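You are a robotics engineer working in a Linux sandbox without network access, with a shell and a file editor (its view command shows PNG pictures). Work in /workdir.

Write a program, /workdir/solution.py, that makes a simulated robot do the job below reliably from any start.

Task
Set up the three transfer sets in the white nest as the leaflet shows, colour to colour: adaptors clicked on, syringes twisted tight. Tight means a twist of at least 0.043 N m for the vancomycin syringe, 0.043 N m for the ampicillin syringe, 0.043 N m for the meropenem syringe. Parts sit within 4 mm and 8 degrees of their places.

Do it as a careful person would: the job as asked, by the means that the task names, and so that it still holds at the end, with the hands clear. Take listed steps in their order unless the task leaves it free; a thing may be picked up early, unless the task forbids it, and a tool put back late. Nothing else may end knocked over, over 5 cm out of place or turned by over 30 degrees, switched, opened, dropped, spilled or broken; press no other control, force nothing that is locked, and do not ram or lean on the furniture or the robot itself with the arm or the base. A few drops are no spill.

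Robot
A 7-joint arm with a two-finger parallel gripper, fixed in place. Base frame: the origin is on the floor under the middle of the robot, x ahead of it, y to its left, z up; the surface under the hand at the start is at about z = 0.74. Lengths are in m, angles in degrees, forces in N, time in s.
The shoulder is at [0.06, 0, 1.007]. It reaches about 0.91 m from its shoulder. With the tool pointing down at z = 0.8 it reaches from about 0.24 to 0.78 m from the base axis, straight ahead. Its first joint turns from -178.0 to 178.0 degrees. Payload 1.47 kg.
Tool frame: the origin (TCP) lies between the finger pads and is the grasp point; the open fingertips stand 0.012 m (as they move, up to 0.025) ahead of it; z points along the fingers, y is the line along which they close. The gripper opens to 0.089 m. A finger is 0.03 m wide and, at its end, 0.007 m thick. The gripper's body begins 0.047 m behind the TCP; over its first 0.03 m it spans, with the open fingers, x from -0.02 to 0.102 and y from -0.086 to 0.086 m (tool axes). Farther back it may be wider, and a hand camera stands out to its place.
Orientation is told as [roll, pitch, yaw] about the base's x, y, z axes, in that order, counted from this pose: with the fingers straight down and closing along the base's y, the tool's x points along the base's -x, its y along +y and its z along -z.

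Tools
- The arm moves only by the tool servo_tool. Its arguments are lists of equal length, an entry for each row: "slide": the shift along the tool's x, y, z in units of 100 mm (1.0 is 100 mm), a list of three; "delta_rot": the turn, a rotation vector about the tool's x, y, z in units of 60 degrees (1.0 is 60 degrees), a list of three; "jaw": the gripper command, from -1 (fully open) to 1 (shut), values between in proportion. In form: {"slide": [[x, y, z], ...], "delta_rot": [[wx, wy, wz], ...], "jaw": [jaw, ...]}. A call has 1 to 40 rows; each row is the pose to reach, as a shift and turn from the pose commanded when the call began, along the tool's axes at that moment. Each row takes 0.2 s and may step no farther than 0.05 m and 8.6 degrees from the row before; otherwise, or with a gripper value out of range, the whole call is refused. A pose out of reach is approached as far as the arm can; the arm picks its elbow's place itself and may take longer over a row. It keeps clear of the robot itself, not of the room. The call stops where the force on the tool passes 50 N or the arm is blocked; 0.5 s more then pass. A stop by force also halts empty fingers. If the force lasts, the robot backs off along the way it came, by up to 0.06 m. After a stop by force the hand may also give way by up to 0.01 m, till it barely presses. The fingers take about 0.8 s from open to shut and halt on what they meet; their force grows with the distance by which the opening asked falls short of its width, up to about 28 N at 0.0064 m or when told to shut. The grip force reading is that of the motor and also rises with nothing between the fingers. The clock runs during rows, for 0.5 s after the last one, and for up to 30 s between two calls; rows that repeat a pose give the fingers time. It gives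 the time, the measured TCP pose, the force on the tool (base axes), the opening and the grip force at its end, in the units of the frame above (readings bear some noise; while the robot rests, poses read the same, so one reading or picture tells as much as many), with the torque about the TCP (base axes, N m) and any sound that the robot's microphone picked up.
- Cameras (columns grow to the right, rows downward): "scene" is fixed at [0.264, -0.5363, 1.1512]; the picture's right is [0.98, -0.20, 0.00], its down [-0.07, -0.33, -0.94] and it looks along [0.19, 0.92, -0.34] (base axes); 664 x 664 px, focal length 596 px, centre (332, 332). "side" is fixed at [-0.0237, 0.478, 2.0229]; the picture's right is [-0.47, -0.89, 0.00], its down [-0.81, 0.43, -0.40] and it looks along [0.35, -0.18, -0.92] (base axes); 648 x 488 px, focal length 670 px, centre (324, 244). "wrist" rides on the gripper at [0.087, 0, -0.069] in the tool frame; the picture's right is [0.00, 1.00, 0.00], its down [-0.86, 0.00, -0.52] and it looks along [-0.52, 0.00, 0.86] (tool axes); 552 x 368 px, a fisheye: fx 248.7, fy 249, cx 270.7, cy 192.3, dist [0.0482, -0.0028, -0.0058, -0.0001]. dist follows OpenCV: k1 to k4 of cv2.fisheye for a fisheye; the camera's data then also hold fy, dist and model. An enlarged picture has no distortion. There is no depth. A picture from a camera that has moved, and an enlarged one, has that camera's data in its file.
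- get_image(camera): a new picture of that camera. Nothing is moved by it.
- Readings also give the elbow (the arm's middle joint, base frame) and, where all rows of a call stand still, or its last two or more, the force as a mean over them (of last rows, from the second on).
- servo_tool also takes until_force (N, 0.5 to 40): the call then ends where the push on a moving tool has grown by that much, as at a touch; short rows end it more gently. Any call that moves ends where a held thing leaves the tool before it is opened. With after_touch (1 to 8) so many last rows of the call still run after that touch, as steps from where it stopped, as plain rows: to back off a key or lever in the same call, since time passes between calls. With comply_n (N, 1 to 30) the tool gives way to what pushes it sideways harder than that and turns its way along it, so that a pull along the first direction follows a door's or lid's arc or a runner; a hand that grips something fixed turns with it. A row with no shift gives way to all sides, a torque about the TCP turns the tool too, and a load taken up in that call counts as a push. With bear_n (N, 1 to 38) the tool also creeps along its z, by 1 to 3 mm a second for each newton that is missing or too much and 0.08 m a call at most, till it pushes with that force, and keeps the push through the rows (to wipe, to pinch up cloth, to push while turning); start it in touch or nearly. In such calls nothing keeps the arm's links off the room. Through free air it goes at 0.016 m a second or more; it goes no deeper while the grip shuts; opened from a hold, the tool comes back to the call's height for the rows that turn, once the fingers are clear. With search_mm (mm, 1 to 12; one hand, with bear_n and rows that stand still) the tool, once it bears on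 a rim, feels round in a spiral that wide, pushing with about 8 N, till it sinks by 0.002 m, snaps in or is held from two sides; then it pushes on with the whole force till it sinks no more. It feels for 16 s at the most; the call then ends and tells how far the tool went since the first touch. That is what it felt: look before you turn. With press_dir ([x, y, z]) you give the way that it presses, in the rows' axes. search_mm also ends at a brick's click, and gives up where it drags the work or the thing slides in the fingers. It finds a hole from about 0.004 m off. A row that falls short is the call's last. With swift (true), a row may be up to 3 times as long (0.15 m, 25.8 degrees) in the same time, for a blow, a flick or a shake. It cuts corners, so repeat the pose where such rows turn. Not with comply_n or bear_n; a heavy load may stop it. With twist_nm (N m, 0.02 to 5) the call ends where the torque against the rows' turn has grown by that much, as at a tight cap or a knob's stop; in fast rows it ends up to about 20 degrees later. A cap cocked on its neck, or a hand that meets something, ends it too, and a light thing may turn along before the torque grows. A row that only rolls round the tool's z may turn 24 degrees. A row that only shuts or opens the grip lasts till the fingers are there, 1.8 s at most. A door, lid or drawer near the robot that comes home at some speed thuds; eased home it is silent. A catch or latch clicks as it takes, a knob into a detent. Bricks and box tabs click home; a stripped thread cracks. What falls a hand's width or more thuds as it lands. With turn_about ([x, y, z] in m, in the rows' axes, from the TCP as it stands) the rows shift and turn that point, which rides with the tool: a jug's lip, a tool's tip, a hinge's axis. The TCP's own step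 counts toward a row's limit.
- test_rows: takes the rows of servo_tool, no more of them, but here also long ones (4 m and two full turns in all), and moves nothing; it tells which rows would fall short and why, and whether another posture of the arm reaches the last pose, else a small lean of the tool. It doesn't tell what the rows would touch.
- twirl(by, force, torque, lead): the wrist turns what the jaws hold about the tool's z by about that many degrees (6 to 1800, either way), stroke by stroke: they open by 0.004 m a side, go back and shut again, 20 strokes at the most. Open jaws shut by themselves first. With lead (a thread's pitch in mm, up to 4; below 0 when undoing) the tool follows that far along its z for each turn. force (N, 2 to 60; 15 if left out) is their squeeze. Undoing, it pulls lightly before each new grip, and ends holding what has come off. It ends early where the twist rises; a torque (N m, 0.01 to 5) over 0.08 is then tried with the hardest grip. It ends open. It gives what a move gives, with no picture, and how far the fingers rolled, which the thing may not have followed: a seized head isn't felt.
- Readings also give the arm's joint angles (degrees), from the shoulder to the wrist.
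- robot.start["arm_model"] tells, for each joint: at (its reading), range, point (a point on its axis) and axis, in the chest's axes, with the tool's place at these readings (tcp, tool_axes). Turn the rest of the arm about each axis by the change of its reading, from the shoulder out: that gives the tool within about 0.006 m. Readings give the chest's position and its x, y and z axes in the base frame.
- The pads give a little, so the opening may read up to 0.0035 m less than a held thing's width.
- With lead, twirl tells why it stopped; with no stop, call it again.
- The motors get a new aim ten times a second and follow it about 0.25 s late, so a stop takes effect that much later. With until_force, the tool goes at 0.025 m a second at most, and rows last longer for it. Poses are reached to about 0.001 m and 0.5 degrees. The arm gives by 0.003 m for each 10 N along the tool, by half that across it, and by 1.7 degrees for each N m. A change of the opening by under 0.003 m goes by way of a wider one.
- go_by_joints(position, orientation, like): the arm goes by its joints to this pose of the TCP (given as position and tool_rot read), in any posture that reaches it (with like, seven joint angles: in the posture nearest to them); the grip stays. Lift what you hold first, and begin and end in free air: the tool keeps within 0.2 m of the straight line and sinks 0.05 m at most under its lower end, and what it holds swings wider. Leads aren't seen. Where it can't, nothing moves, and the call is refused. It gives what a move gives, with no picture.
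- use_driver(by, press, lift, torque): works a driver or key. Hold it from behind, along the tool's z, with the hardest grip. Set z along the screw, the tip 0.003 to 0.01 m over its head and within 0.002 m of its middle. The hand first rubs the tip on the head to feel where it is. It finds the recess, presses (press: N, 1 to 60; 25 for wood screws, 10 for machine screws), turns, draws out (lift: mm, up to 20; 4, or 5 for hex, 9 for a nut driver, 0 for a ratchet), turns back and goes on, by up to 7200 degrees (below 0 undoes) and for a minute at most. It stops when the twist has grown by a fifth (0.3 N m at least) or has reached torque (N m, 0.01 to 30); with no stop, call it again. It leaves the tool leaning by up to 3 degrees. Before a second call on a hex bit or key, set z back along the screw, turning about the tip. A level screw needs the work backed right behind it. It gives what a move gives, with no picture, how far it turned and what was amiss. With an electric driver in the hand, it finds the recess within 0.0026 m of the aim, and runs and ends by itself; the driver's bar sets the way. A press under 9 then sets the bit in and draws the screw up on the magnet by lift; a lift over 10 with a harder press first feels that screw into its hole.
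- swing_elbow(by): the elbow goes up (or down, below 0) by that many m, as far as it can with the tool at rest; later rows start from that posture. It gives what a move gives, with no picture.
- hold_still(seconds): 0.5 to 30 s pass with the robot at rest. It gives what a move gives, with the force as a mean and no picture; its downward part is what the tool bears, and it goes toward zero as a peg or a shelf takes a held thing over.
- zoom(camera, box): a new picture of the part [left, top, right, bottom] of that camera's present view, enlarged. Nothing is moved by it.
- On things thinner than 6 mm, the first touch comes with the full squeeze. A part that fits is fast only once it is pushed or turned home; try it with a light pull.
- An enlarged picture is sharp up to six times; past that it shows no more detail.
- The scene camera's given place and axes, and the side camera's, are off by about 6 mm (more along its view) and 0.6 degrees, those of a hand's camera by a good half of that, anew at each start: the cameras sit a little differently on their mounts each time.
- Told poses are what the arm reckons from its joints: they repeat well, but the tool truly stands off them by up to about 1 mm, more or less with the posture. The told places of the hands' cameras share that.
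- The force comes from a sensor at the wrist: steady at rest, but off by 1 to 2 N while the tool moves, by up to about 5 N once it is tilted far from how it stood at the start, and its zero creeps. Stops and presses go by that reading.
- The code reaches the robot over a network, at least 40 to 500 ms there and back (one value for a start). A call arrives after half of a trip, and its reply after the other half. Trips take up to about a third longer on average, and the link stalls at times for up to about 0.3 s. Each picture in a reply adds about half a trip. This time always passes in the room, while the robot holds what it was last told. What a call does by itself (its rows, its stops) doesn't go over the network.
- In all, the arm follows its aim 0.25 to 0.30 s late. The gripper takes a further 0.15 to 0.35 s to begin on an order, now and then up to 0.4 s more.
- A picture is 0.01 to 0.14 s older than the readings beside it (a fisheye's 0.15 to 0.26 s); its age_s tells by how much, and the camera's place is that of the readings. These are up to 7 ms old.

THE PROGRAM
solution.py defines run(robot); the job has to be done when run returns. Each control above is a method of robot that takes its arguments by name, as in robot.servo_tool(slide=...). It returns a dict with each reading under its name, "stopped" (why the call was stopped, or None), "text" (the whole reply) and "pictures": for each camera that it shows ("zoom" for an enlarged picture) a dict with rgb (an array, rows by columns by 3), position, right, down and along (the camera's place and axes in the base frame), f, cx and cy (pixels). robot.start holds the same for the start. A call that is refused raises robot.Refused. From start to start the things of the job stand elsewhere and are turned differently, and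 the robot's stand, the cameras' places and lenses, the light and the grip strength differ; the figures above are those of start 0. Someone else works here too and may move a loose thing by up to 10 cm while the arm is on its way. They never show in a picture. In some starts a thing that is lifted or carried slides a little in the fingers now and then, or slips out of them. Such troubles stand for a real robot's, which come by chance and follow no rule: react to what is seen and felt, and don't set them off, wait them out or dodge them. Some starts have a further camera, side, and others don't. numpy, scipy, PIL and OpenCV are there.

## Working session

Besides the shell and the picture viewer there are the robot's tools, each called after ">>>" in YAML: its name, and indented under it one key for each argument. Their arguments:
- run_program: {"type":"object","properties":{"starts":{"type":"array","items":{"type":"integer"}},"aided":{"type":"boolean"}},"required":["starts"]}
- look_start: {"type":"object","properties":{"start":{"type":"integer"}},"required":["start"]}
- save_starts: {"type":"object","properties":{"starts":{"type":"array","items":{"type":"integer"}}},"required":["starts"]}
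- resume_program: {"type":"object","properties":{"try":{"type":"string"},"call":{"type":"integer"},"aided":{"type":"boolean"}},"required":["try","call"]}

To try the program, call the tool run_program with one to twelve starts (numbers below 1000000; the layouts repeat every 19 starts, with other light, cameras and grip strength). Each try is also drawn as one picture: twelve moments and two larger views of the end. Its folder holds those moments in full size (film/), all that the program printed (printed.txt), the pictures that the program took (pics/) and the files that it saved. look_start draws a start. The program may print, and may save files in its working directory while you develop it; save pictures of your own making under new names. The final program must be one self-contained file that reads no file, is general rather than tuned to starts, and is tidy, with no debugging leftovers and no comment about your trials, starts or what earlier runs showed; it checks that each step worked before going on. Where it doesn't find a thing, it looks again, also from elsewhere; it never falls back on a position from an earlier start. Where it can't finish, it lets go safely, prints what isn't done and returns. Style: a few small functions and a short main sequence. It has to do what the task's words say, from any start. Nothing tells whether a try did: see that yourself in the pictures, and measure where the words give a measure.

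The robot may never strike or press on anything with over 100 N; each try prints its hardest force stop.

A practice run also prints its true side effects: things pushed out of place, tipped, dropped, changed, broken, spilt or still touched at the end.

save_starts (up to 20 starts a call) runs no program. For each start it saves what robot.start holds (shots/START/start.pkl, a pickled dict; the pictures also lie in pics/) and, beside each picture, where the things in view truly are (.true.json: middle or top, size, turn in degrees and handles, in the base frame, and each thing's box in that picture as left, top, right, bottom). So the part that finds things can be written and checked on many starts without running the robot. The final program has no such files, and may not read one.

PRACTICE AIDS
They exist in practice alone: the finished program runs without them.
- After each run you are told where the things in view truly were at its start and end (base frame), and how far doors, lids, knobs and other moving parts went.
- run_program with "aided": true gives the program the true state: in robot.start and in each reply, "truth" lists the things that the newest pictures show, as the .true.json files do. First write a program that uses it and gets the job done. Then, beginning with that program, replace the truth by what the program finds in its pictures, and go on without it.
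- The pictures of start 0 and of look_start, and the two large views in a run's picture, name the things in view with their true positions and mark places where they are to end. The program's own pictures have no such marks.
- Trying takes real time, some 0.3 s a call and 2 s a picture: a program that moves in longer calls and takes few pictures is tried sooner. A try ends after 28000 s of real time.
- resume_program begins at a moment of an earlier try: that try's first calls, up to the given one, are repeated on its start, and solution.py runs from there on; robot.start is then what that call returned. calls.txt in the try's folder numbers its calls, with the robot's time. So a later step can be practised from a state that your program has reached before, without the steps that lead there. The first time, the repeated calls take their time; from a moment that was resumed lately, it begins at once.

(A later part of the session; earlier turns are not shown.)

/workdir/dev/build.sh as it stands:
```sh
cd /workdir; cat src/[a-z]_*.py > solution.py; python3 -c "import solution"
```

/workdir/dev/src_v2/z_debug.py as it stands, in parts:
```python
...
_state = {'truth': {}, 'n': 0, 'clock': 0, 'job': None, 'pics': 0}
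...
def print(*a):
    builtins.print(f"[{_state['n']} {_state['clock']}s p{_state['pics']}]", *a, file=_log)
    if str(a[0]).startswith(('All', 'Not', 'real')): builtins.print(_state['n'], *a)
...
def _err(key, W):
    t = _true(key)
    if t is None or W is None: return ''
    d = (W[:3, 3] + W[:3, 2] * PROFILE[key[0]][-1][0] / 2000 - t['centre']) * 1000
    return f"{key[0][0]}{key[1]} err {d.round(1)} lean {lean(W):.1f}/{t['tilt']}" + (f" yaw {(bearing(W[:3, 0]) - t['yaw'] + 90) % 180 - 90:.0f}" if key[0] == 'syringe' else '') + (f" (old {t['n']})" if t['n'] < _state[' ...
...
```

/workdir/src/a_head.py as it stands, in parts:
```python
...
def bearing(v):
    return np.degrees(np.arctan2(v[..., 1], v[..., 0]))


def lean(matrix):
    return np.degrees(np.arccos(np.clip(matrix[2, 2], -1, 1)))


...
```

```bash
cd /workdir; cat src/e_plan.py src/f_look.py
```

```text
# ---------------------------------------------------------------- what stands where, and what the hand can reach

ROLLS = np.arange(0, 360, 15)
HOVER = pose((0, 0, -0.07))
SPARE = 0.014
DETOUR = 10
Grasp = collections.namedtuple("Grasp", "cost tool held width")

# Ways to hold a part: (height of the held point, its depth beyond the TCP, width, slants of the hand, cost).
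# A syringe held above FLANGE_ZONE has the pads along the sides of its flange.
GRIPS = {
    "vial": [(44, 12, 42, range(0, 106, 15), 0), (44, 18, 42, (45, 60, 120), 0.5)],
    "adaptor": [(24, 18.5, 15, [0], 0), (25, 21, 15, (10, 20, 30), 0.2), (9, 19, 29, [0], 0.4), (10, 20, 29, (10, 20), 0.4),
                (8, 17, 29, range(60, 121, 15), 0)],
    "syringe": [(87, 10, 21, (0, 10, 20, 30), 0), (55, 10, 21, (45, 60), 0.3), (64, 10, 21, [60], 0.3),
                (55, 17, 21, [90], 0.3), (55, 21, 21, (70, 110), 0.3), (28, 21, 21, (70, 90, 110), 0.5)],
}
FLANGE_ZONE = 70
BELOW = {"adaptor": "vial", "syringe": "adaptor"}

# Heights of a part's foot over the table (mm): on the rim of its seat, loosely in it, and home.
ON_RIM = {"vial": 31, "adaptor": 84, "syringe": 111}
LOOSE = {"vial": 11, "adaptor": 79.5, "syringe": 106}
SEATED = {"vial": 11, "adaptor": 74, "syringe": 103}


def hand_points(opening):
    boxes = hand_boxes(opening)
    return np.concatenate([box_points(*box, 10 if i < 4 else 17 if i < 13 else 35) for i, box in enumerate(boxes)])


def part_points(kind):
    height, radius = np.array(PROFILE[kind]).T
    rings = [ring(np.interp(h, height, radius), h, range(0, 360, 45)) for h in np.linspace(0, height[-1], 11)]
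    return np.concatenate(rings + [grid([-18, 18], [-10.5, 10.5], [FLANGE])] * (kind == "syringe")) * MM


def anchor(kind, where):
    return where[:3, 3] + ANCHOR[kind] * MM * where[:3, 2]


def hold(height, depth, slant):
    """The tool's pose in the frame of the part that it holds."""
    return pose(height * MM * UP, x=180, y=slant) @ pose(-depth * MM * UP)


def spun(where, angles):
    return np.array([where @ pose(z=angle) for angle in angles])


def centred(held):
    """A part's pose in the tool's frame once the closing fingers have centred and squared it."""
    square = pose(held[:3, 3] * [1, 0, 1], y=pitch(held))
    return square @ pose(z=bearing(square[:3, :3].T @ held[:3, 0]))


def levelled(where):
    """The same place of a round part, with its y level."""
    return pose(where[:3, 3], z=bearing(where[:3, 2]), y=lean(where))


def free_arc(costs, start):
    """How far the hand can turn on from one of a ring of poses, up to half a turn."""
    ahead = np.isfinite(np.roll(costs, -start))[:13]
    return 15 * (np.cumprod(ahead).sum() - 1)


class Bench:
    """The known things on the table, and the choice of hand poses among them."""

    def __init__(self, arm):
        self.arm, self.fixtures, self.parts = arm, {}, {}
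        self.ground = [arm.tool[:3, 3]]

    def hole(self, colour):
        return apply(self.fixtures["nest"], HOLES[[colour]] * MM * [1, 1, 0])[0]

    def home(self, key, heights=SEATED):
        """A part's pose in the finished set."""
        return pose(self.hole(key[1]) + heights[key[0]] * MM * UP, z=bearing(self.fixtures["nest"][:3, 0]))

    def seat(self, key):
        """A part's pose when it is set loosely into the hole, or on the part below it as that stands now."""
        where, below = self.home(key, LOOSE), (BELOW.get(key[0]), key[1])
        if below in self.parts:
            where[:2, 3] = (self.parts[below] @ pose(length(below[0]) * UP))[:2, 3]
        return where

    def in_nest(self, key):
        return np.linalg.norm(self.parts[key][:2, 3] - self.hole(key[1])[:2]) < 0.009 and lean(self.parts[key]) < 45

    def stack(self, colour):
        return [key for key in self.parts if key[1] == colour and self.in_nest(key)]

    def is_home(self, key):
        above = (self.parts[key] - self.home(key))[2, 3]
        return self.in_nest(key) and -0.003 < above < (0.0055 if key[0] == "syringe" else 0.003) and lean(self.parts[key]) < 12

    def askew(self, key):
        """How far a part's middle is beside its place."""
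        return np.linalg.norm((centre(key[0], self.parts[key]) - self.hole(key[1]))[:2])

    def move_nest(self, nest):
        """Note a new pose of the nest; the parts in it go along."""
        for key in [key for key in self.parts if self.in_nest(key)]:
            self.parts[key] = nest @ np.linalg.inv(self.fixtures["nest"]) @ self.parts[key]
        self.fixtures["nest"] = nest

    def clearance(self, points, ignore=()):
        """How far points are from the table, the robot's column and the known things."""
        gaps = [points[..., 2] - TABLE, np.maximum(np.hypot(points[..., 0], points[..., 1]) - 0.14, points[..., 2] - 1.05)]
        gaps += [fixture_distance(kind, where, points) - (0.008 if kind == "leaflet" else 0)
                 for kind, where in self.fixtures.items()]
        gaps += [part_distance(key[0], where, points) - 0.003 for key, where in self.parts.items() if key not in ignore]
        return np.minimum.reduce(gaps)

    def room(self, tools, joints, points, ignore=()):
        """For each tool pose, the least clearance of these hand points and of the forearm."""
        links = self.arm.forward(joints)[1]
        forearm = np.linspace(links[:, 3], links[:, 5], 5, axis=1)
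        hand = [self.clearance(apply(tools[i:i + 100], points), ignore).min(1) for i in range(0, len(tools), 100)]
        return np.minimum(np.concatenate(hand), self.clearance(forearm, ignore).min(1) - 0.065)

    def cost(self, tools, opening, ignore=(), ways_in=()):
        """How awkward each tool pose is, coming through the poses in `ways_in`; infinite where it can't be done."""
        total = np.zeros(len(tools))
        for poses in [tools, *ways_in]:
            left = np.flatnonzero(np.isfinite(total))
            if not len(left):
                break
            joints, fine = self.arm.solve(poses[left])
            total[left[~fine]] = np.inf
            if fine.any():
                left, joints = left[fine], joints[fine]
                room = self.room(poses[left], joints, hand_points(opening), ignore)
                total[left] += np.where(room > 0.001, ramp(room, 0.012, 0) + 0.001 * np.abs(joints[:, 6])
                                        + 0.3 * ramp(joints[:, 3], 45, 30) + 0.3 * (1 + poses[left, 2, 2]), np.inf)
        return total

    def grasps(self, key, nudge=(0, 0)):
        """The ways to take a part, cheapest first, with the best roll of the hand for each grip."""
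        kind, where, found = key[0], self.parts[key], []
        ignore = self.stack(key[1]) if self.in_nest(key) else [key]
        for height, depth, width, slants, extra in GRIPS[kind]:
            aligned = kind == "syringe" and height > FLANGE_ZONE
            places = spun(where, (0, 180)) if aligned else spun(levelled(where), ROLLS + nudge[0])
            slants = sorted({sign * slant + nudge[1] for slant in slants for sign in (1, -1)})
            tools = places @ np.array([hold(height, depth, slant) for slant in slants])[:, None]
            costs = np.full(tools.shape[:2], np.inf)
            down = tools[..., 2, 2] < -0.4
            costs[down] = self.cost(tools[down], width * MM + SPARE, ignore, [tools[down] @ HOVER])
            for row, options, slant in zip(costs, tools, slants):
                if np.isfinite(row.min()):
                    tool = options[row.argmin()]
                    found.append(Grasp(row.min() + extra + abs(slant) / 50, tool, centred(np.linalg.inv(tool) @ where), width * MM))
        return sorted(found, key=lambda grasp: grasp.cost)

    def placing(self, key, held, width):
        """The cost and the best pose for seating a part that is held so, and how far it can be turned there."""
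        places = spun(self.seat(key), -ROLLS)
        tools = shifted(places, (SEATED[key[0]] - LOOSE[key[0]]) * MM * UP) @ np.linalg.inv(held)
        costs = self.cost(tools, width + SPARE, [key, *self.stack(key[1])], [shifted(tools, 0.05 * UP), tools @ HOVER])
        arcs = np.array([free_arc(costs, i) for i in range(len(ROLLS))]) * (key[0] == "syringe" and lean(held) > 145)
        best = (costs - arcs / 180).argmin()
        return costs[best], places[best], arcs[best]

    def choose_grasp(self, key, nudges=1):
        """The best way to take a part and its cost, which is DETOUR higher if the part can't be seated so."""
        best = None, np.inf
        for nudge in [(0, 0), *RANDOM.uniform(-7, 7, (nudges - 1, 2))]:
            for grasp in self.grasps(key, nudge)[:8]:
                total = grasp.cost + min(self.placing(key, grasp.held, grasp.width)[0], DETOUR + 9 * ramp(lean(grasp.held), 120, 60))
                best = min(best, (grasp, total), key=lambda pair: pair[1])
            if best[0] is not None:
                break
        return best

    def seat_blocked(self, key):
        """Whether a part can't be seated even if it is held in the best way."""
        height, depth, width = GRIPS[key[0]][0][:3]
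        return all(self.placing(key, np.linalg.inv(hold(height, depth, slant)), width * MM)[0] == np.inf for slant in (0, 15, 30))

    def free_spots(self):
        """Points well apart on the known part of the table, the roomiest and handiest first."""
        hull = cv2.convexHull(np.array(self.ground, np.float32)[:, :2].copy())
        spots = np.array([p for p in table_points(0.015) if cv2.pointPolygonTest(hull, p[:2], True) > -0.01])
        gaps = np.minimum.reduce([fixture_distance(k, w, spots) for k, w in self.fixtures.items()]
                                 + [part_distance(k[0], w, spots + 0.02 * UP) for k, w in self.parts.items()])
        merit = 4 * np.minimum(gaps, 0.1) - np.abs(np.linalg.norm((spots - SHOULDER)[:, :2], axis=1) - 0.52)
        chosen = []
        for spot in spots[gaps > 0.025][np.argsort(-merit[gaps > 0.025])]:
            if all(np.linalg.norm(spot - other) > 0.04 for other in chosen):
                chosen.append(spot)
        return chosen[:14]

    def parking(self, key, held, width, avoid):
        """A free pose for a held part, away from the points in `avoid`, from which it is easy to take again."""
        body, options = part_points(key[0]), []
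        for slant in (180, 90):
            tilt = np.sign(pitch(held)) * slant - pitch(held)
            turned = np.array([pose(z=roll, x=180, y=tilt) @ held for roll in ROLLS])
            turned[:, :3, 3] -= apply(turned, np.array([length(key[0]) / 2 * UP]))[:, 0]
            turned[:, 2, 3] -= apply(turned[0], body)[:, 2].min()
            for spot in self.free_spots():
                places = shifted(turned, spot)
                tools = shifted(places, 0.003 * UP) @ np.linalg.inv(held)
                costs = self.cost(tools, width + SPARE, [key], [tools @ HOVER]) + (places[:, :2, 2] * unit(spot[:2])).sum(1)
                costs[self.clearance(apply(places, body) + 0.005 * UP, [key]).min(1) < 0.004] = np.inf
                costs += sum(5 * ramp(np.linalg.norm((spot - point)[:2]), 0.15, 0.05) for point in avoid)
                options += [(costs[i] + 3 * (slant == 90), places[i]) for i in np.argsort(costs)[:1 + 2 * (slant == 90)]]
        best = np.inf, None
        for cost, where in sorted(options, key=lambda option: option[0])[:24]:
            if cost < best[0] and np.isfinite(cost):
                self.parts[key] = where
                best = min(best, (cost + min(self.choose_grasp(key)[1], 30), where), key=lambda pair: pair[0])
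                del self.parts[key]
        return best[1]

    def vantages(self, point, count, distance, ignore=()):
        """Hand poses that see a point from directions as different as can be."""
        outward = bearing(point - SHOULDER)
        tools = np.array([pose(point, z=outward, y=-slant) @ pose(z=roll, x=180) @ pose(-distance * UP)
                          for slant in (0, 20, 40, 55) for roll in ROLLS[::2]])
        costs = self.cost(tools, 0.06, ways_in=[shifted(tools, -0.01 * UP)]) / 2 + np.repeat([0, 0.1, 0.3, 0.5], len(ROLLS) // 2)
        rays = unit(apply(tools, self.arm.lens)[:, 0] - point)
        hidden = self.clearance(point + rays[:, None] * np.arange(0.03, 0.16, 0.01)[:, None], ignore).min(1)
        costs += 1.5 * ramp(hidden, 0.015, 0) + ramp(rays[:, 2], 0.87, 1)
        chosen = []
        while len(chosen) < count and np.isfinite(costs.min()):
            chosen.append(tools[costs.argmin()])
            costs = costs + 2 * ramp(rays @ rays[costs.argmin()], 0.7, 1)
        if not chosen:
            raise Trouble("there is no place to look from")
        return chosen

    def risk(self, path, points):
        """How closely a way through joint postures passes the known things; infinite if it touches them."""
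        joints = np.concatenate([np.linspace(a, b, int(np.abs(b - a).max() / 4) + 12) for a, b in zip(path, path[1:])])
        tools = self.arm.forward(joints)[0]
        room = self.room(tools, joints, points)
        if room.min() < min(0.003, room[0], room[-1]) - 0.001:
            return np.inf
        steps = np.linalg.norm(np.diff(apply(tools, points[::40]), axis=0), axis=2).max(1)
        return ramp(room[1:], 0.03, 0) ** 2 @ steps + 0.006 * len(path)

    def travel(self, goal, load=None):
        """Swing to a hand pose by the clearest way, going by raised postures if need be."""
        arm = self.arm
        end = arm.solve(goal[None])[0][0]
        points = hand_points(arm.opening) if load is None else np.concatenate([hand_points(arm.opening), load])
        for _ in range(4):
            vias = []
            for tool, joints in ((arm.tool, arm.joints), (goal, end)):
                raised, fine = arm.solve(np.array([shifted(tool, 0.05 * UP), shifted(tool, 0.11 * UP), tool @ HOVER]))
                folded = np.array([joints[0], -11, 0, 112, 0, 79, joints[6]])
                vias.append([[]] + [[q] for q in raised[fine]] + [[folded]] + [[q, folded] for q in raised[fine][:1]])
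            best = np.inf, None
            for stops in sorted((out + back[::-1] for out in vias[0] for back in vias[1]), key=len):
                if 0.006 * (len(stops) + 2) < best[0]:
                    best = min(best, (self.risk([arm.joints, *stops, end], points), stops), key=lambda pair: pair[0])
            if np.isfinite(best[0]):
                for stop in best[1]:
                    arm.swing(arm.forward(stop[None])[0][0], stop)
                return arm.swing(goal, end)
            arm.move(shifted(arm.tool, 0.04 * UP))
        raise Trouble("there is no clear way for the arm")


# ---------------------------------------------------------------- looking

PARTS = list(itertools.product(KINDS, range(3)))
SURE = 0.45


def name(key):
    return f"{COLOURS[key[1]]} {key[0]}"


class Eyes(Bench):
    """Keeps the picture of the bench up to date with the cameras."""

    def __init__(self, robot):
        super().__init__(Arm(robot))
        self.robot, self.white, self.wide, self.mount = robot, None, None, np.zeros(6)
        self.doubts = collections.defaultdict(list)

    def view(self, picture, tool, opening):
        return View(picture | {"position": apply(tool, self.arm.lens)[0]}, self.white, self.mount, tool, opening)

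    def close_up(self, points, margin=18):
        """An enlarged wrist view that takes in these points, and so many pixels round them."""
        arm, size = self.arm, self.wide.rgb.shape[1::-1]
        arm.rest()
        at = self.wide.project(apply(self.wide.tool @ np.linalg.inv(arm.tool), points))
        box = np.concatenate([np.clip(at.min(0) - margin, 0, np.subtract(size, 40)), np.clip(at.max(0) + margin, 40, size)])
        return self.view(self.robot.zoom(camera="wrist", box=box.astype(int).tolist())["pictures"]["zoom"], arm.tool, arm.opening)

    def view_of(self, key, where, margin=18):
        return self.close_up(apply(where, part_points(key[0])), margin)

    def view_of_nest(self, load=()):
        """A view of the nest, leaving out what the parts in it and the points of `load` hide."""
        nest = self.fixtures["nest"]
        covers = [apply(where, part_points(key[0]) * [1.1, 1.1, 1]) for key, where in self.parts.items() if self.in_nest(key)]
        return self.close_up(apply(nest, grid([-112, 0, 112], [-39, 39], [31]) * MM), 10).without(covers + list(load))

    def look_round(self, point, count, distance, look, ignore=()):
        """What `look` gives from each of several sides of a point."""
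        self.arm.grip(0.06)
        seen = []
        for tool in self.vantages(point, count, distance, ignore):
            self.travel(tool)
            seen.append(look())
        return seen

    def work_bearings(self, attempt):
        """Directions from the shoulder that span the work, as the fixed camera shows it; wider at later attempts."""
        picture = self.robot.get_image(camera="scene")["pictures"]["scene"]
        views = [View(picture, table_colour([picture]), np.zeros(6))]
        found = [self.fixtures[kind] if kind in self.fixtures else find_fixture(kind, views) for kind in ("nest", "board")]
        if any(where is None for where in found) or attempt % 2 and len(self.fixtures) < 3:
            return bearing(self.ground[0] - SHOULDER) + np.linspace(-60, 60, 6)
        nest, board = (bearing(where[:3, 3] - SHOULDER) for where in found)
        side, wider = np.sign(board - nest), (0, 7, 20, 35)[attempt % 4]
        return np.linspace(nest - (5 + wider) * side, board + (25 + wider) * side, 4 + wider // 15)

    def overview(self, bearings):
        """Wide wrist views from three arcs over the table."""
        arm, shots = self.arm, []
        arm.grip(0)
        if abs(bearings[-1] - arm.joints[0]) < abs(bearings[0] - arm.joints[0]):
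            bearings = bearings[::-1]
        for radius, slant, angles in ((0.43, 50, bearings), (0.5, 20, bearings[::-1]), (0.36, 8, bearings)):
            for angle in angles:
                self.travel(pose(SHOULDER + radius * heading(angle) + 1.06 * UP, z=angle, x=180, y=slant))
                arm.rest()
                shots.append((self.robot.get_image(camera="wrist")["pictures"]["wrist"], arm.tool, arm.opening))
        if self.white is None:
            self.white = table_colour([shot[0] for shot in shots])
        self.wide = self.view(*shots[0])
        return [self.view(*shot).without_cloths() for shot in shots]

    def measure_nest(self, hand):
        """Measure the nest from three sides; the first time, that also shows how the camera sits on the hand."""
        rough, first = self.fixtures["nest"], not self.mount.any()
        views = self.look_round(rough[:3, 3] + 0.031 * UP, 3, 0.16 if first else 0.24, self.view_of_nest)
        nest = fit("nest", rough, views, (8, 8, 0, 0, 0, 3), hand=hand * first)
        print("   nest support", round(edge_support("nest", nest, views), 2))  # DEBUG
        if edge_support("nest", nest, views) < (0.7 if first else SURE):
            self.mount *= not first
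            raise Trouble("the nest is not where it seemed to be")
        self.move_nest(nest)

    def track_nest(self, views, least=0):
        """Follow the nest if it has been nudged by more than `least`."""
        before = self.fixtures["nest"]
        starts = [before @ pose(shift) for shift in [0 * UP, *(0.006 * heading(np.arange(45, 360, 90)))]]
        fits = [fit("nest", start, views, (3, 3, 0, 0, 0, 1.5)) for start in starts]
        nest = max(fits, key=lambda where: edge_votes("nest", where, views).sum())
        votes = edge_votes("nest", nest, views)
        print("   nest votes", round(votes.sum()), len(votes), ((nest - before)[:2, 3] / MM).round(1))  # DEBUG
        if (0.3 - votes).sum() > 15:
            raise Trouble("the nest has moved")
        if (votes - 0.4).sum() > 15 and np.abs(apply(nest, HOLES * MM) - apply(before, HOLES * MM)).max() > least:
            self.move_nest(nest)

    def find_loose(self, views):
        """Find the parts that are not known to be in the nest."""
        self.parts = {key: where for key, where in self.parts.items() if self.is_home(key)}

        def free(points):
            gaps = [fixture_distance(kind, self.fixtures[kind], points) for kind in ("nest", "leaflet")]
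            return np.minimum.reduce(gaps + [part_distance(key[0], w, points) for key, w in self.parts.items()]) > 0.006

        self.parts |= find_parts([key for key in PARTS if key not in self.parts], views, free, self.fixtures["nest"], self.doubts)

    def review(self, key):
        """Find out, from the top down, how much of a set is in the nest up to this part."""
        keys = [(kind, key[1]) for kind in KINDS[:KINDS.index(key[0]) + 1]]
        self.parts |= {key: self.home(key) for key in keys}
        points = np.concatenate([apply(self.parts[key], part_points(key[0])) for key in keys])
        views = self.look_round(anchor(key[0], self.parts[key]), 2, 0.11, lambda: self.close_up(points), self.stack(key[1]))
        for key in keys[::-1]:
            self.parts[key], backing = measure_part(key, self.home(key), views, 3)
            print("   review", key, round(backing, 2))  # DEBUG
            if backing > SURE and self.in_nest(key):
                return {key: self.parts[key]}
            del self.parts[key]
        return {}

    def survey(self, attempt, troubled):
        """Find the fixtures and the parts; `troubled` is the part that was being worked on, if any."""
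        views = self.overview(self.work_bearings(attempt))
        found = {kind: find_fixture(kind, views) for kind in ("board", "leaflet", "nest")}
        if "nest" in self.fixtures and found["nest"] is not None:
            self.move_nest(found["nest"])
        self.fixtures |= {kind: where for kind, where in found.items() if where is not None}
        if len(self.fixtures) < 3:
            raise Trouble("the nest, the board or the leaflet was not found")
        self.find_loose(views)
        self.measure_nest(views[::2])
        topmost = self.review(troubled) if troubled else {}
        self.find_loose(views)
        self.parts |= topmost
        if len(self.ground) == 1:
            self.ground += [where[:3, 3] for where in self.parts.values()]
            self.ground += [p for where in self.fixtures.values() for p in apply(where, grid([-0.1, 0.1], [-0.04, 0.04], [0]))]

    def inspect(self, key):
        """Look at a part from two sides and measure it, and the nest too if the part is in there."""
        rough, nested = self.parts[key], self.in_nest(key)
        for margin in (18, 70):
            views, nest_views = zip(*self.look_round(
                anchor(key[0], rough), 2, 0.11, lambda: (self.view_of(key, rough, margin), nested and self.view_of_nest()),
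                self.stack(key[1]) if nested else [key]))
            if nested:
                self.track_nest(nest_views)
            where, backing = measure_part(key, rough, views)
            print("   backing", key, round(backing, 2))  # DEBUG
            if backing > SURE:
                self.parts[key] = where
                return list(views)
        self.doubts[key].append(anchor(key[0], self.parts.pop(key)))
        raise Trouble(f"the {name(key)} is not where it was thought to be")
```

```bash
cd /workdir; cat src/g_job.py src/z_debug.py
```

```text
# ---------------------------------------------------------------- the job

TIGHT = 0.08
ATTEMPTS = 7


class Job(Eyes):
    """Taking and fitting."""

    def __init__(self, robot):
        super().__init__(robot)
        self.key = self.held = self.width = self.origin = self.current = None
        self.done, self.tightened, self.steps = set(), collections.Counter(), 0

    def in_hand(self):
        return self.arm.tool @ self.held

    def holding(self):
        if self.arm.opening < 0.003:
            self.key = None
        return self.key is not None

    def take(self, key, grasp, views):
        """Take a part and lift it, after a last look from just above; tells whether it was still there."""
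        arm, where = self.arm, self.parts[key]
        arm.grip(grasp.width + SPARE)
        self.travel(grasp.tool @ HOVER)
        last = self.view_of(key, where)
        now = refit(key, [where], views + [last], (2, 2, 2, 4, 4, 4 * (key[0] == "syringe")))[0]
        print("   hover", round(support(key, now, [last]), 2))  # DEBUG
        if support(key, now, [last]) < SURE:
            self.inspect(key)
            now = where
            if np.abs(centre(key[0], self.parts[key]) - centre(key[0], where)).max() > 0.002:
                return False
            arm.grip(grasp.width + SPARE)
            self.travel(grasp.tool @ HOVER)
        self.parts[key] = self.origin = now
        self.close_on(key, now @ np.linalg.inv(where) @ grasp.tool, grasp.width)
        arm.move(shifted(arm.tool, 0.05 * UP))
        return True

    def close_on(self, key, tool, width):
        arm = self.arm
        arm.move(tool @ pose(-0.035 * UP))
        arm.move(tool, 0.005, until_force=5)
        if np.linalg.norm(arm.tool[:3, 3] - tool[:3, 3]) < 0.003:
            arm.free_force = arm.force
            arm.grip(0)
            if abs(arm.opening - width) < 0.004:
                self.key, self.width, self.held = key, width, centred(np.linalg.inv(arm.tool) @ self.parts.pop(key))
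                return
            arm.grip(width + SPARE)
        print("   no hold", (arm.tool - tool)[:3, 3] / MM, arm.opening)  # DEBUG
        arm.move(arm.tool @ HOVER)
        raise Trouble(f"the fingers did not get hold of the {name(key)}")

    def let_go(self):
        """Open the fingers and draw the hand back along them."""
        arm = self.arm
        self.parts[self.key], self.key = self.in_hand(), None
        arm.grip(self.width + SPARE)
        arm.move(arm.tool @ HOVER)

    def check_hold(self):
        """See that the part is still in the fingers and how it sits there; tells whether it has swung."""
        arm, key, before = self.arm, self.key, self.held
        if not self.holding():
            raise Trouble(f"the {name(key)} slipped out")
        self.held = measure_held(key, arm.tool, before, [self.view_of(key, self.in_hand(), 24)])
        return before[:3, 2] @ self.held[:3, 2] < np.cos(np.radians(4))

    def carry(self, plan, height):
        """Bring the held part to this height over the pose that `plan` gives, and plan anew if it swings."""
        for _ in range(3):
            where, *more = plan()
            self.travel(shifted(where, height * UP) @ np.linalg.inv(self.held), apply(self.held, part_points(self.key[0])))
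            if not self.check_hold():
                break
        return where, *more

    def lower(self, where, free_height):
        """Bring the held part down toward a pose until it touches."""
        arm = self.arm
        arm.settle(shifted(where, free_height * UP) @ np.linalg.inv(self.held))
        arm.free_force = arm.force
        arm.move(shifted(arm.tool, -(free_height + 0.01) * UP), 0.003, until_force=3)

    def above(self, where):
        return (self.in_hand() - where)[2, 3]

    def park(self, avoid=()):
        """Put the held part down at a free place, or else back where it was."""
        def plan():
            where = self.parking(self.key, self.held, self.width, avoid)
            return [self.origin if where is None else where]

        self.lower(*self.carry(plan, 0.06), 0.015)
        self.let_go()

    def insert(self):
        """Set the held part loosely into its seat; tells how far the hand can turn from there."""
        arm, key, kind = self.arm, self.key, self.key[0]
        rim = (ON_RIM[kind] - LOOSE[kind]) * MM

        def plan():
            cost, where, arc = self.placing(key, self.held, self.width)
            if not np.isfinite(cost) or abs(arm.opening - self.width) > 0.003:
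                raise Trouble(f"the {name(key)} can't be seated as it is held")
            return where, arc

        for _ in range(2):
            where, arc = self.carry(plan, rim + 0.03)
            self.track_nest([self.view_of_nest([apply(self.in_hand(), part_points(kind) * [1.1, 1.1, 1])])], 0.0015)
            where[:3, 3] = self.seat(key)[:3, 3]
            self.lower(where, rim + 0.008)
            if abs(self.above(where)) > 0.0018 and self.check_hold():
                arm.move(shifted(arm.tool, 0.03 * UP))
                continue
            print("   touch gap", self.above(where))  # DEBUG
            if self.above(where) > 0.0018:
                arm.press([arm.tool] * 3, 8, sink=0.05, search_mm=4)
                arm.unload()
                print("   search gap", self.above(where), (self.in_hand() - where)[:2, 3])  # DEBUG
            if self.above(where) < (0.0025 if kind != "vial" else 0.006) or kind == "syringe" and self.caught():
                return arc
            arm.move(shifted(arm.tool, 0.03 * UP))
        raise Trouble(f"the {name(key)} did not go into its place")

    def caught(self):
        """Whether the held syringe's thread has caught: a short lift then takes the adaptor along."""
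        arm, below, down = self.arm, ("adaptor", self.key[1]), self.arm.tool
        arm.move(shifted(down, 0.008 * UP), 0.004)
        views = [self.view_of(below, self.parts[below], 24)]
        stays, follows = (refit(below, [shifted(self.parts[below], rise * UP)], views, (1, 1, 1, 1, 1, 0))[1] for rise in (0, 0.008))
        print("   caught", stays, follows)  # DEBUG
        if follows > stays:
            arm.move(down, 0.002, until_force=3)
        return follows > stays

    def click(self):
        """Press the held adaptor onto its vial."""
        arm, key = self.arm, self.key
        heard = arm.press([arm.tool] * 12, 22, sink=0.006).get("heard")
        print("   click", heard, self.above(self.home(key)), arm.force - arm.free_force)  # DEBUG
        arm.unload()
        print("   unloaded", self.above(self.home(key)), arm.force - arm.free_force)  # DEBUG
        if not heard and self.above(self.home(key)) > 0.007:
            arm.move(shifted(arm.tool, 0.03 * UP))
            raise Trouble(f"the {name(key)} did not click")

    def flange_turn(self, where):
        """How far a syringe has to turn clockwise for its flange to lie along the nest, as in the leaflet."""
        return (bearing(where[:3, 0]) - bearing(self.fixtures["nest"][:3, 0]) + 4) % 180 - 4

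    def stroke(self, arc, force):
        """Set the held syringe straight and turn it clockwise while pressing it down; tells the twist at the end."""
        arm, before, left = self.arm, self.arm.moment[2], self.flange_turn(self.in_hand())
        angle = min(arc + 4, left + 180 * (left < 4)) * (arc > 0)
        straight = pose(self.hole(self.key[1]), z=bearing(self.in_hand()[:3, 0])) @ pose((self.in_hand()[2, 3] - TABLE) * UP)
        turning = spun(straight, -np.linspace(0, angle, int(angle / 8) + 2)) @ np.linalg.inv(self.held)
        arm.press(between(arm.tool, turning[0], 5) + list(turning), force)
        twist = arm.moment[2] - before - np.cross((self.in_hand() - arm.tool)[:3, 3], arm.force - arm.free_force)[2]
        print("   stroke", round(angle), force, "twist", round(twist, 3), arm.force - arm.free_force, arm.reply["stopped"], (self.in_hand() - straight)[:3, 3] / MM)  # DEBUG
        arm.unload()
        return twist

    def twist_grasp(self, key):
        """The hold on a seated syringe that gives the longest stroke: (tool pose, width, angle)."""
        places, best = spun(self.home(key) @ pose(z=self.flange_turn(self.parts[key])), -ROLLS), (-np.inf, None)
        for slant in (0, 10, 20, 30):
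            tools = places @ hold(87, 10, slant)
            costs = self.cost(tools, 0.05, self.stack(key[1]), [tools @ HOVER])
            for i in range(0, len(ROLLS), 6):
                arc, tool = free_arc(costs, i), self.parts[key] @ pose(z=-ROLLS[i]) @ hold(87, 10, slant)
                value = min(arc, 90) + arc / 8 - slant - 10 * (i % 12 > 0) if arc > 0 else -np.inf
                best = max(best, (value, (tool, 0.036 if i % 12 else 0.021, arc)), key=lambda pair: pair[0])
        return best[1]

    def tighten(self, key):
        """Twist a seated syringe, stroke by stroke, until it is tight and its flange lies along the nest."""
        twists = []
        for _ in range(20):
            grasp = self.twist_grasp(key)
            if grasp is None:
                return self.make_room(key, self.hole(key[1]))
            tool, width, arc = grasp
            self.arm.grip(width + SPARE)
            self.travel(tool @ HOVER)
            self.close_on(key, tool, width)
            twists.append(self.stroke(arc, 16))
            self.let_go()
            if sum(twist for twist in twists if twist > 0.05) > TIGHT and self.flange_turn(self.parts[key]) < 4:
                self.tightened[key] += 1
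                return
        raise Trouble(f"the {name(key)} does not get tight")

    def make_room(self, key, point):
        """Move the loose part nearest to a point that the hand can't get at."""
        gaps = {other: np.linalg.norm(where[:2, 3] - point[:2]) for other, where in self.parts.items()
                if other != key and not self.is_home(other)}
        for other in sorted(gaps, key=gaps.get):
            if gaps[other] < 0.2 and self.grasps(other):
                views = self.inspect(other)
                grasp = self.choose_grasp(other, 12)[0]
                if grasp and self.take(other, grasp, views):
                    self.park([point])
                return
        raise Trouble(f"the {name(key)} can't be reached")

    def bring(self, key, views):
        """Take a part and seat it, or prepare the way for that."""
        grasp, cost = self.choose_grasp(key, 12)
        print("   grasp", key, round(cost, 2), grasp and (round(180 - lean(grasp.held)), grasp.width))  # DEBUG
        if grasp is None:
            return self.make_room(key, centre(key[0], self.parts[key]))
        if cost > DETOUR and self.seat_blocked(key):
            return self.make_room(key, self.hole(key[1]))
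        if not self.take(key, grasp, views):
            return
        if cost > DETOUR:
            return self.park()
        arc = self.insert()
        if key[0] == "adaptor":
            self.click()
        if key[0] == "syringe":
            self.stroke(arc, 6)
        self.let_go()

    def advance(self, key):
        """Look at a part and do the next thing that it needs."""
        views = self.inspect(key)
        if not self.is_home(key):
            self.tightened[key] = 0
            self.bring(key, views)
        elif key[0] == "syringe" and self.tightened[key] < (3 if self.askew(key) > 0.0027 else 1):
            self.done -= {("syringe", colour) for colour in range(3)}
            self.tighten(key)
        else:
            self.done.add(key)

    def next_part(self):
        """The next part of the leaflet's present step: the one begun, else one for a far hole, else the easiest."""
        def rank(key):
            if self.is_home(key):
                return 2 if self.tightened[key] else 0, 0
            far = np.linalg.norm((self.hole(key[1]) - SHOULDER)[:2]) - 0.67
            cost = self.choose_grasp(key)[1]
            return 1, min(cost, 5) - 200 * max(far, 0) + 99 * np.isinf(cost)

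        self.done = {key for key in self.done if key in self.parts and self.is_home(key)}
        self.done |= {(BELOW[kind], colour) for kind, colour in self.parts if kind in BELOW and self.is_home((kind, colour))}
        left = [key for key in PARTS if key not in self.done]
        seen = [key for key in left if key[0] == left[0][0] and key in self.parts]
        if not seen:
            self.current = left[0]
            raise Trouble(f"the {name(left[0])} was not found")
        return self.current if self.current in seen and self.in_nest(self.current) else min(seen, key=rank)

    def work(self):
        while len(self.done) < len(PARTS) and self.steps < 80:
            self.current, self.steps = self.next_part(), self.steps + 1
            self.advance(self.current)

    def withdraw(self):
        """Put down whatever is still held, and take the hand away from the work."""
        arm = self.arm
        try:
            if self.holding():
                self.park()
            self.travel(pose(SHOULDER + 0.42 * heading(arm.joints[0]) + 1.07 * UP, z=arm.joints[0], x=180))
        except (Trouble, self.robot.Refused):
            if self.holding():
                arm.move(shifted(arm.tool, (TABLE - arm.tool[2, 3]) * UP), 0.01, until_force=3)
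                self.let_go()


def run(robot):
    job = Job(robot)
    job.arm.move(shifted(job.arm.tool, max(1.07 - job.arm.tool[2, 3], 0) * UP))
    for attempt in range(ATTEMPTS):
        try:
            if job.holding():
                job.park()
            job.survey(attempt, job.current)
            job.work()
            break
        except (Trouble, robot.Refused) as trouble:
            print(f"Looking again: {trouble}.")
    job.withdraw()
    left = [name(key) for key in PARTS if key not in job.done]
    print("Not done: " + ", ".join(left) if left else "All three sets are fitted and tight.")

# ---- development wrapper (not part of the final program)
import builtins, pickle, time, traceback
_log = open('log.txt', 'w', buffering=1)
_state = {'truth': {}, 'n': 0, 'clock': 0, 'job': None, 'pics': 0}
np.set_printoptions(precision=4, suppress=True, linewidth=200)
def print(*a):
    builtins.print(f"[{_state['n']} {_state['clock']}s p{_state['pics']}]", *a, file=_log)
    if str(a[0]).startswith(('All', 'Not', 'real')): builtins.print(_state['n'], *a)
class _Proxy:
    def __init__(s, r): s._r = r; s.start = r.start; s.Refused = r.Refused
    def __getattr__(s, n):
        def call(**k):
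            rep = getattr(s._r, n)(**k); _state['n'] += 1; _state['clock'] = rep.get('clock', _state['clock'])
            for t in rep.get('truth') or []: _state['truth'][t['name']] = dict(t, n=_state['n'])
            if (rep.get('stopped') and not (k.get('until_force') == 3 and 'as much as' in rep['stopped'])) or rep.get('heard') or 'out of reach' in rep['text']: print('     *', n, str(rep.get('stopped'))[:110], rep.get('heard'), rep.get('force'), 'REACH' * ('out of reach' in rep['text']))
            if n in ('get_image', 'zoom'):
                pic = dict(list(rep['pictures'].values())[0]); pic['rgb'] = cv2.imencode('.png', pic['rgb'])[1]; j = _state['job']
                stack = [f.name for f in traceback.extract_stack()]
                with open('shots.pk', 'ab') as f: pickle.dump(dict(pic=pic, tool=j.arm.tool, w=j.arm.opening, truth=rep.get('truth'), n=_state['n'], stack=stack[-6:-1], white=j.white, mount=j.mount.copy(), parts=dict(j.parts), fixtures=dict(j.fixtures), key=j.key, held=j.held, cur=_state.get('cur')), f)
                _state['pics'] += 1
            return rep
        return call
def _true(key):
    n = {'vial': 'open %s vial', 'syringe': '%s syringe'}.get(key[0]); n = n % ('vancomycin', 'ampicillin', 'meropenem')[key[1]] if n else COLOURS[key[1]] + ' vial adaptor'
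    return _state['truth'].get(n)
def _err(key, W):
    t = _true(key)
    if t is None or W is None: return ''
    d = (W[:3, 3] + W[:3, 2] * PROFILE[key[0]][-1][0] / 2000 - t['centre']) * 1000
    return f"{key[0][0]}{key[1]} err {d.round(1)} lean {lean(W):.1f}/{t['tilt']}" + (f" yaw {(bearing(W[:3, 0]) - t['yaw'] + 90) % 180 - 90:.0f}" if key[0] == 'syringe' else '') + (f" (old {t['n']})" if t['n'] < _state['n'] - 25 else '')
def _wrap(name, after):
    f = getattr(Job, name)
    def g(self, *a, **k):
        if name == 'view_of': _state['cur'] = a
        r = f(self, *a, **k); after(self, *a); return r
    setattr(Job, name, g)
_wrap('view_of', lambda s, *a: None)
_wrap('survey', lambda s, *a: print('  SURVEY mount', s.mount, 'nest', s.fixtures['nest'][:2, 3], round(bearing(s.fixtures['nest'][:3, 0]), 2), _state['truth'].get('vial nest', {}).get('centre'), _state['truth'].get('vial nest', {}).get('yaw'), '\n   ' + '\n   '.join(_err(k, w) for k, w in s.parts.items())))
_wrap('inspect', lambda s, k: print('  INSPECT', _err(k, s.parts[k])))
_wrap('take', lambda s, k, *a: print('  TAKEN', _err(k, s.arm.tool @ s.held), 'w', s.arm.opening, 'held', s.held[:3, 3], round(lean(s.held), 1)))
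_wrap('check_hold', lambda s: print('  HOLD', _err(s.key, s.arm.tool @ s.held), 'q', s.arm.joints))
_wrap('confirm', lambda s, k: print('  CONFIRM', _err(k, s.parts[k])))
_init = Job.__init__
def _i(self, r): _state['job'] = self; _init(self, r)
Job.__init__ = _i
_run = run
def run(robot):
    t0 = time.time()
    try: _run(_Proxy(robot))
    finally: print(f'real {time.time() - t0:.0f} cpu {time.process_time():.0f}')
```

```bash
cd /workdir; python3 - <<'E'
s=open('src/z_debug.py').read()
s=s.replace("""_wrap('take', lambda s, k, *a: print('  TAKEN', _err(k, s.arm.tool @ s.held), 'w', s.arm.opening, 'held', s.held[:3, 3], round(lean(s.held), 1)))""",
"""_wrap('take', lambda s, k, *a: print('  TAKEN', _err(k, s.arm.tool @ s.held), 'w', s.arm.opening, 'held', s.held[:3, 3], round(lean(s.held), 1)) if s.key else print('  NOT TAKEN', k))
_wrap('park', lambda s, *a: print('  PARKED'))
_wrap('measure_nest', lambda s, *a: print('  NEST', _nest(s)))
_wrap('move_nest', lambda s, *a: print('   moved', _nest(s)))""")
s=s.replace("""_wrap('confirm', lambda s, k: print('  CONFIRM', _err(k, s.parts[k])))\n""","")
s=s.replace("def _wrap(name, after):","""def _nest(s):
    t = _state['truth'].get('vial nest'); w = s.fixtures['nest']
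    return '' if t is None else f"nest err {((w[:2, 3] - t['centre'][:2]) * 1000).round(1)} yaw {(bearing(w[:3, 0]) - t['yaw'] + 90) % 180 - 90:.1f} at {np.round(t['centre'][:2], 4)}"
def _wrap(name, after):""")
open('src/z_debug.py','w').write(s)
E
sh dev/build.sh; cat dev/lg.sh; cat dev/t11.py; cat dev/lib.py; ls runs | tail -20; df -h /workdir | tail -1
```

```text
# usage: lg.sh run [from] [to]
awk -v a=${2:-0} -v b=${3:-99999} '{ if (substr($1,1,1)=="[") n=substr($1,2)+0; if (n>=a && n<=b) print }' /workdir/runs/$1/log.txt | grep -vE '\] (nest|board|leaflet|vial|adaptor|syringe) [0-9-]|^   [vas][0-2] err|^ *$' | sed -E 's/ [0-9.]+s p([0-9]+)\] +/ p\1 /; s/np.float64//g; s/([0-9]\.[0-9]{4})[0-9]+/\1/g; s/\.([0-9]{2})[0-9]{2}\b( |$)/.\1&/;  s/ +/ /g; s/\[ /[/g; s/ \]/]/g' | sed -E 's/\.[0-9]{2}(\.[0-9]{4})/\1/' | cut -c2-190
from sv import *
np.set_printoptions(precision=3,suppress=True,linewidth=200)
class Fake:
    Refused=KeyError
    def __init__(s,n): s.start=pickle.load(open(f'/workdir/shots/{n}/start.pkl','rb'))
    def hold_still(s,**k): return s.start
S=shots('019_start28'); s=S[28]; J=Bench(Arm(Fake(28))); J.parts=dict(s['parts']); J.fixtures=s['fixtures']; k=s['cur'][0]; print(k)
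G=J.grasps(k); g=G[np.argmin([x.cost+J.placing(k,x.held,x.width)[0] for x in G[:8]])]
del J.parts[k]; c,W,_=J.placing(k,g.held,g.width); goal=shifted(W,0.05*UP)@np.linalg.inv(g.held); start=shifted(g.tool,0.05*UP)
q,ok=J.arm.solve(np.array([start,goal])); print(c,q,ok,start[:3,3],goal[:3,3])
load=apply(g.held,part_points('vial')); P=np.concatenate([hand_points(0.042),load])
js=np.linspace(q[0],q[1],24); print(J.room(J.arm.forward(js)[0],js,P))
print(J.arm.solve(shifted(np.array([start,goal]),0.08*UP)))
for name_,w in J.fixtures.items(): print(name_,w[:2,3],fixture_distance(name_,w,apply(start,P)).min(),fixture_distance(name_,w,apply(goal,P)).min())
import glob,re,time
src=''.join(open(f).read() for f in sorted(glob.glob('/workdir/src/[a-y]_*.py')))
exec(compile(src,'src','exec'))
def toolpose(sh):
    M=np.eye(4); M[:3,:3]=sh['R']; M[:3,3]=sh['p']; return M
017_start14
017_start15
017_start16
017_start17
017_start18
018_start2
018_start5
019_start19
019_start20
019_start22
019_start23
019_start24
019_start25
019_start26
019_start27
019_start28
019_start29
020_start0
021_start22
022_start22
/dev/vda        252G  3.3G   78G   4% /
```

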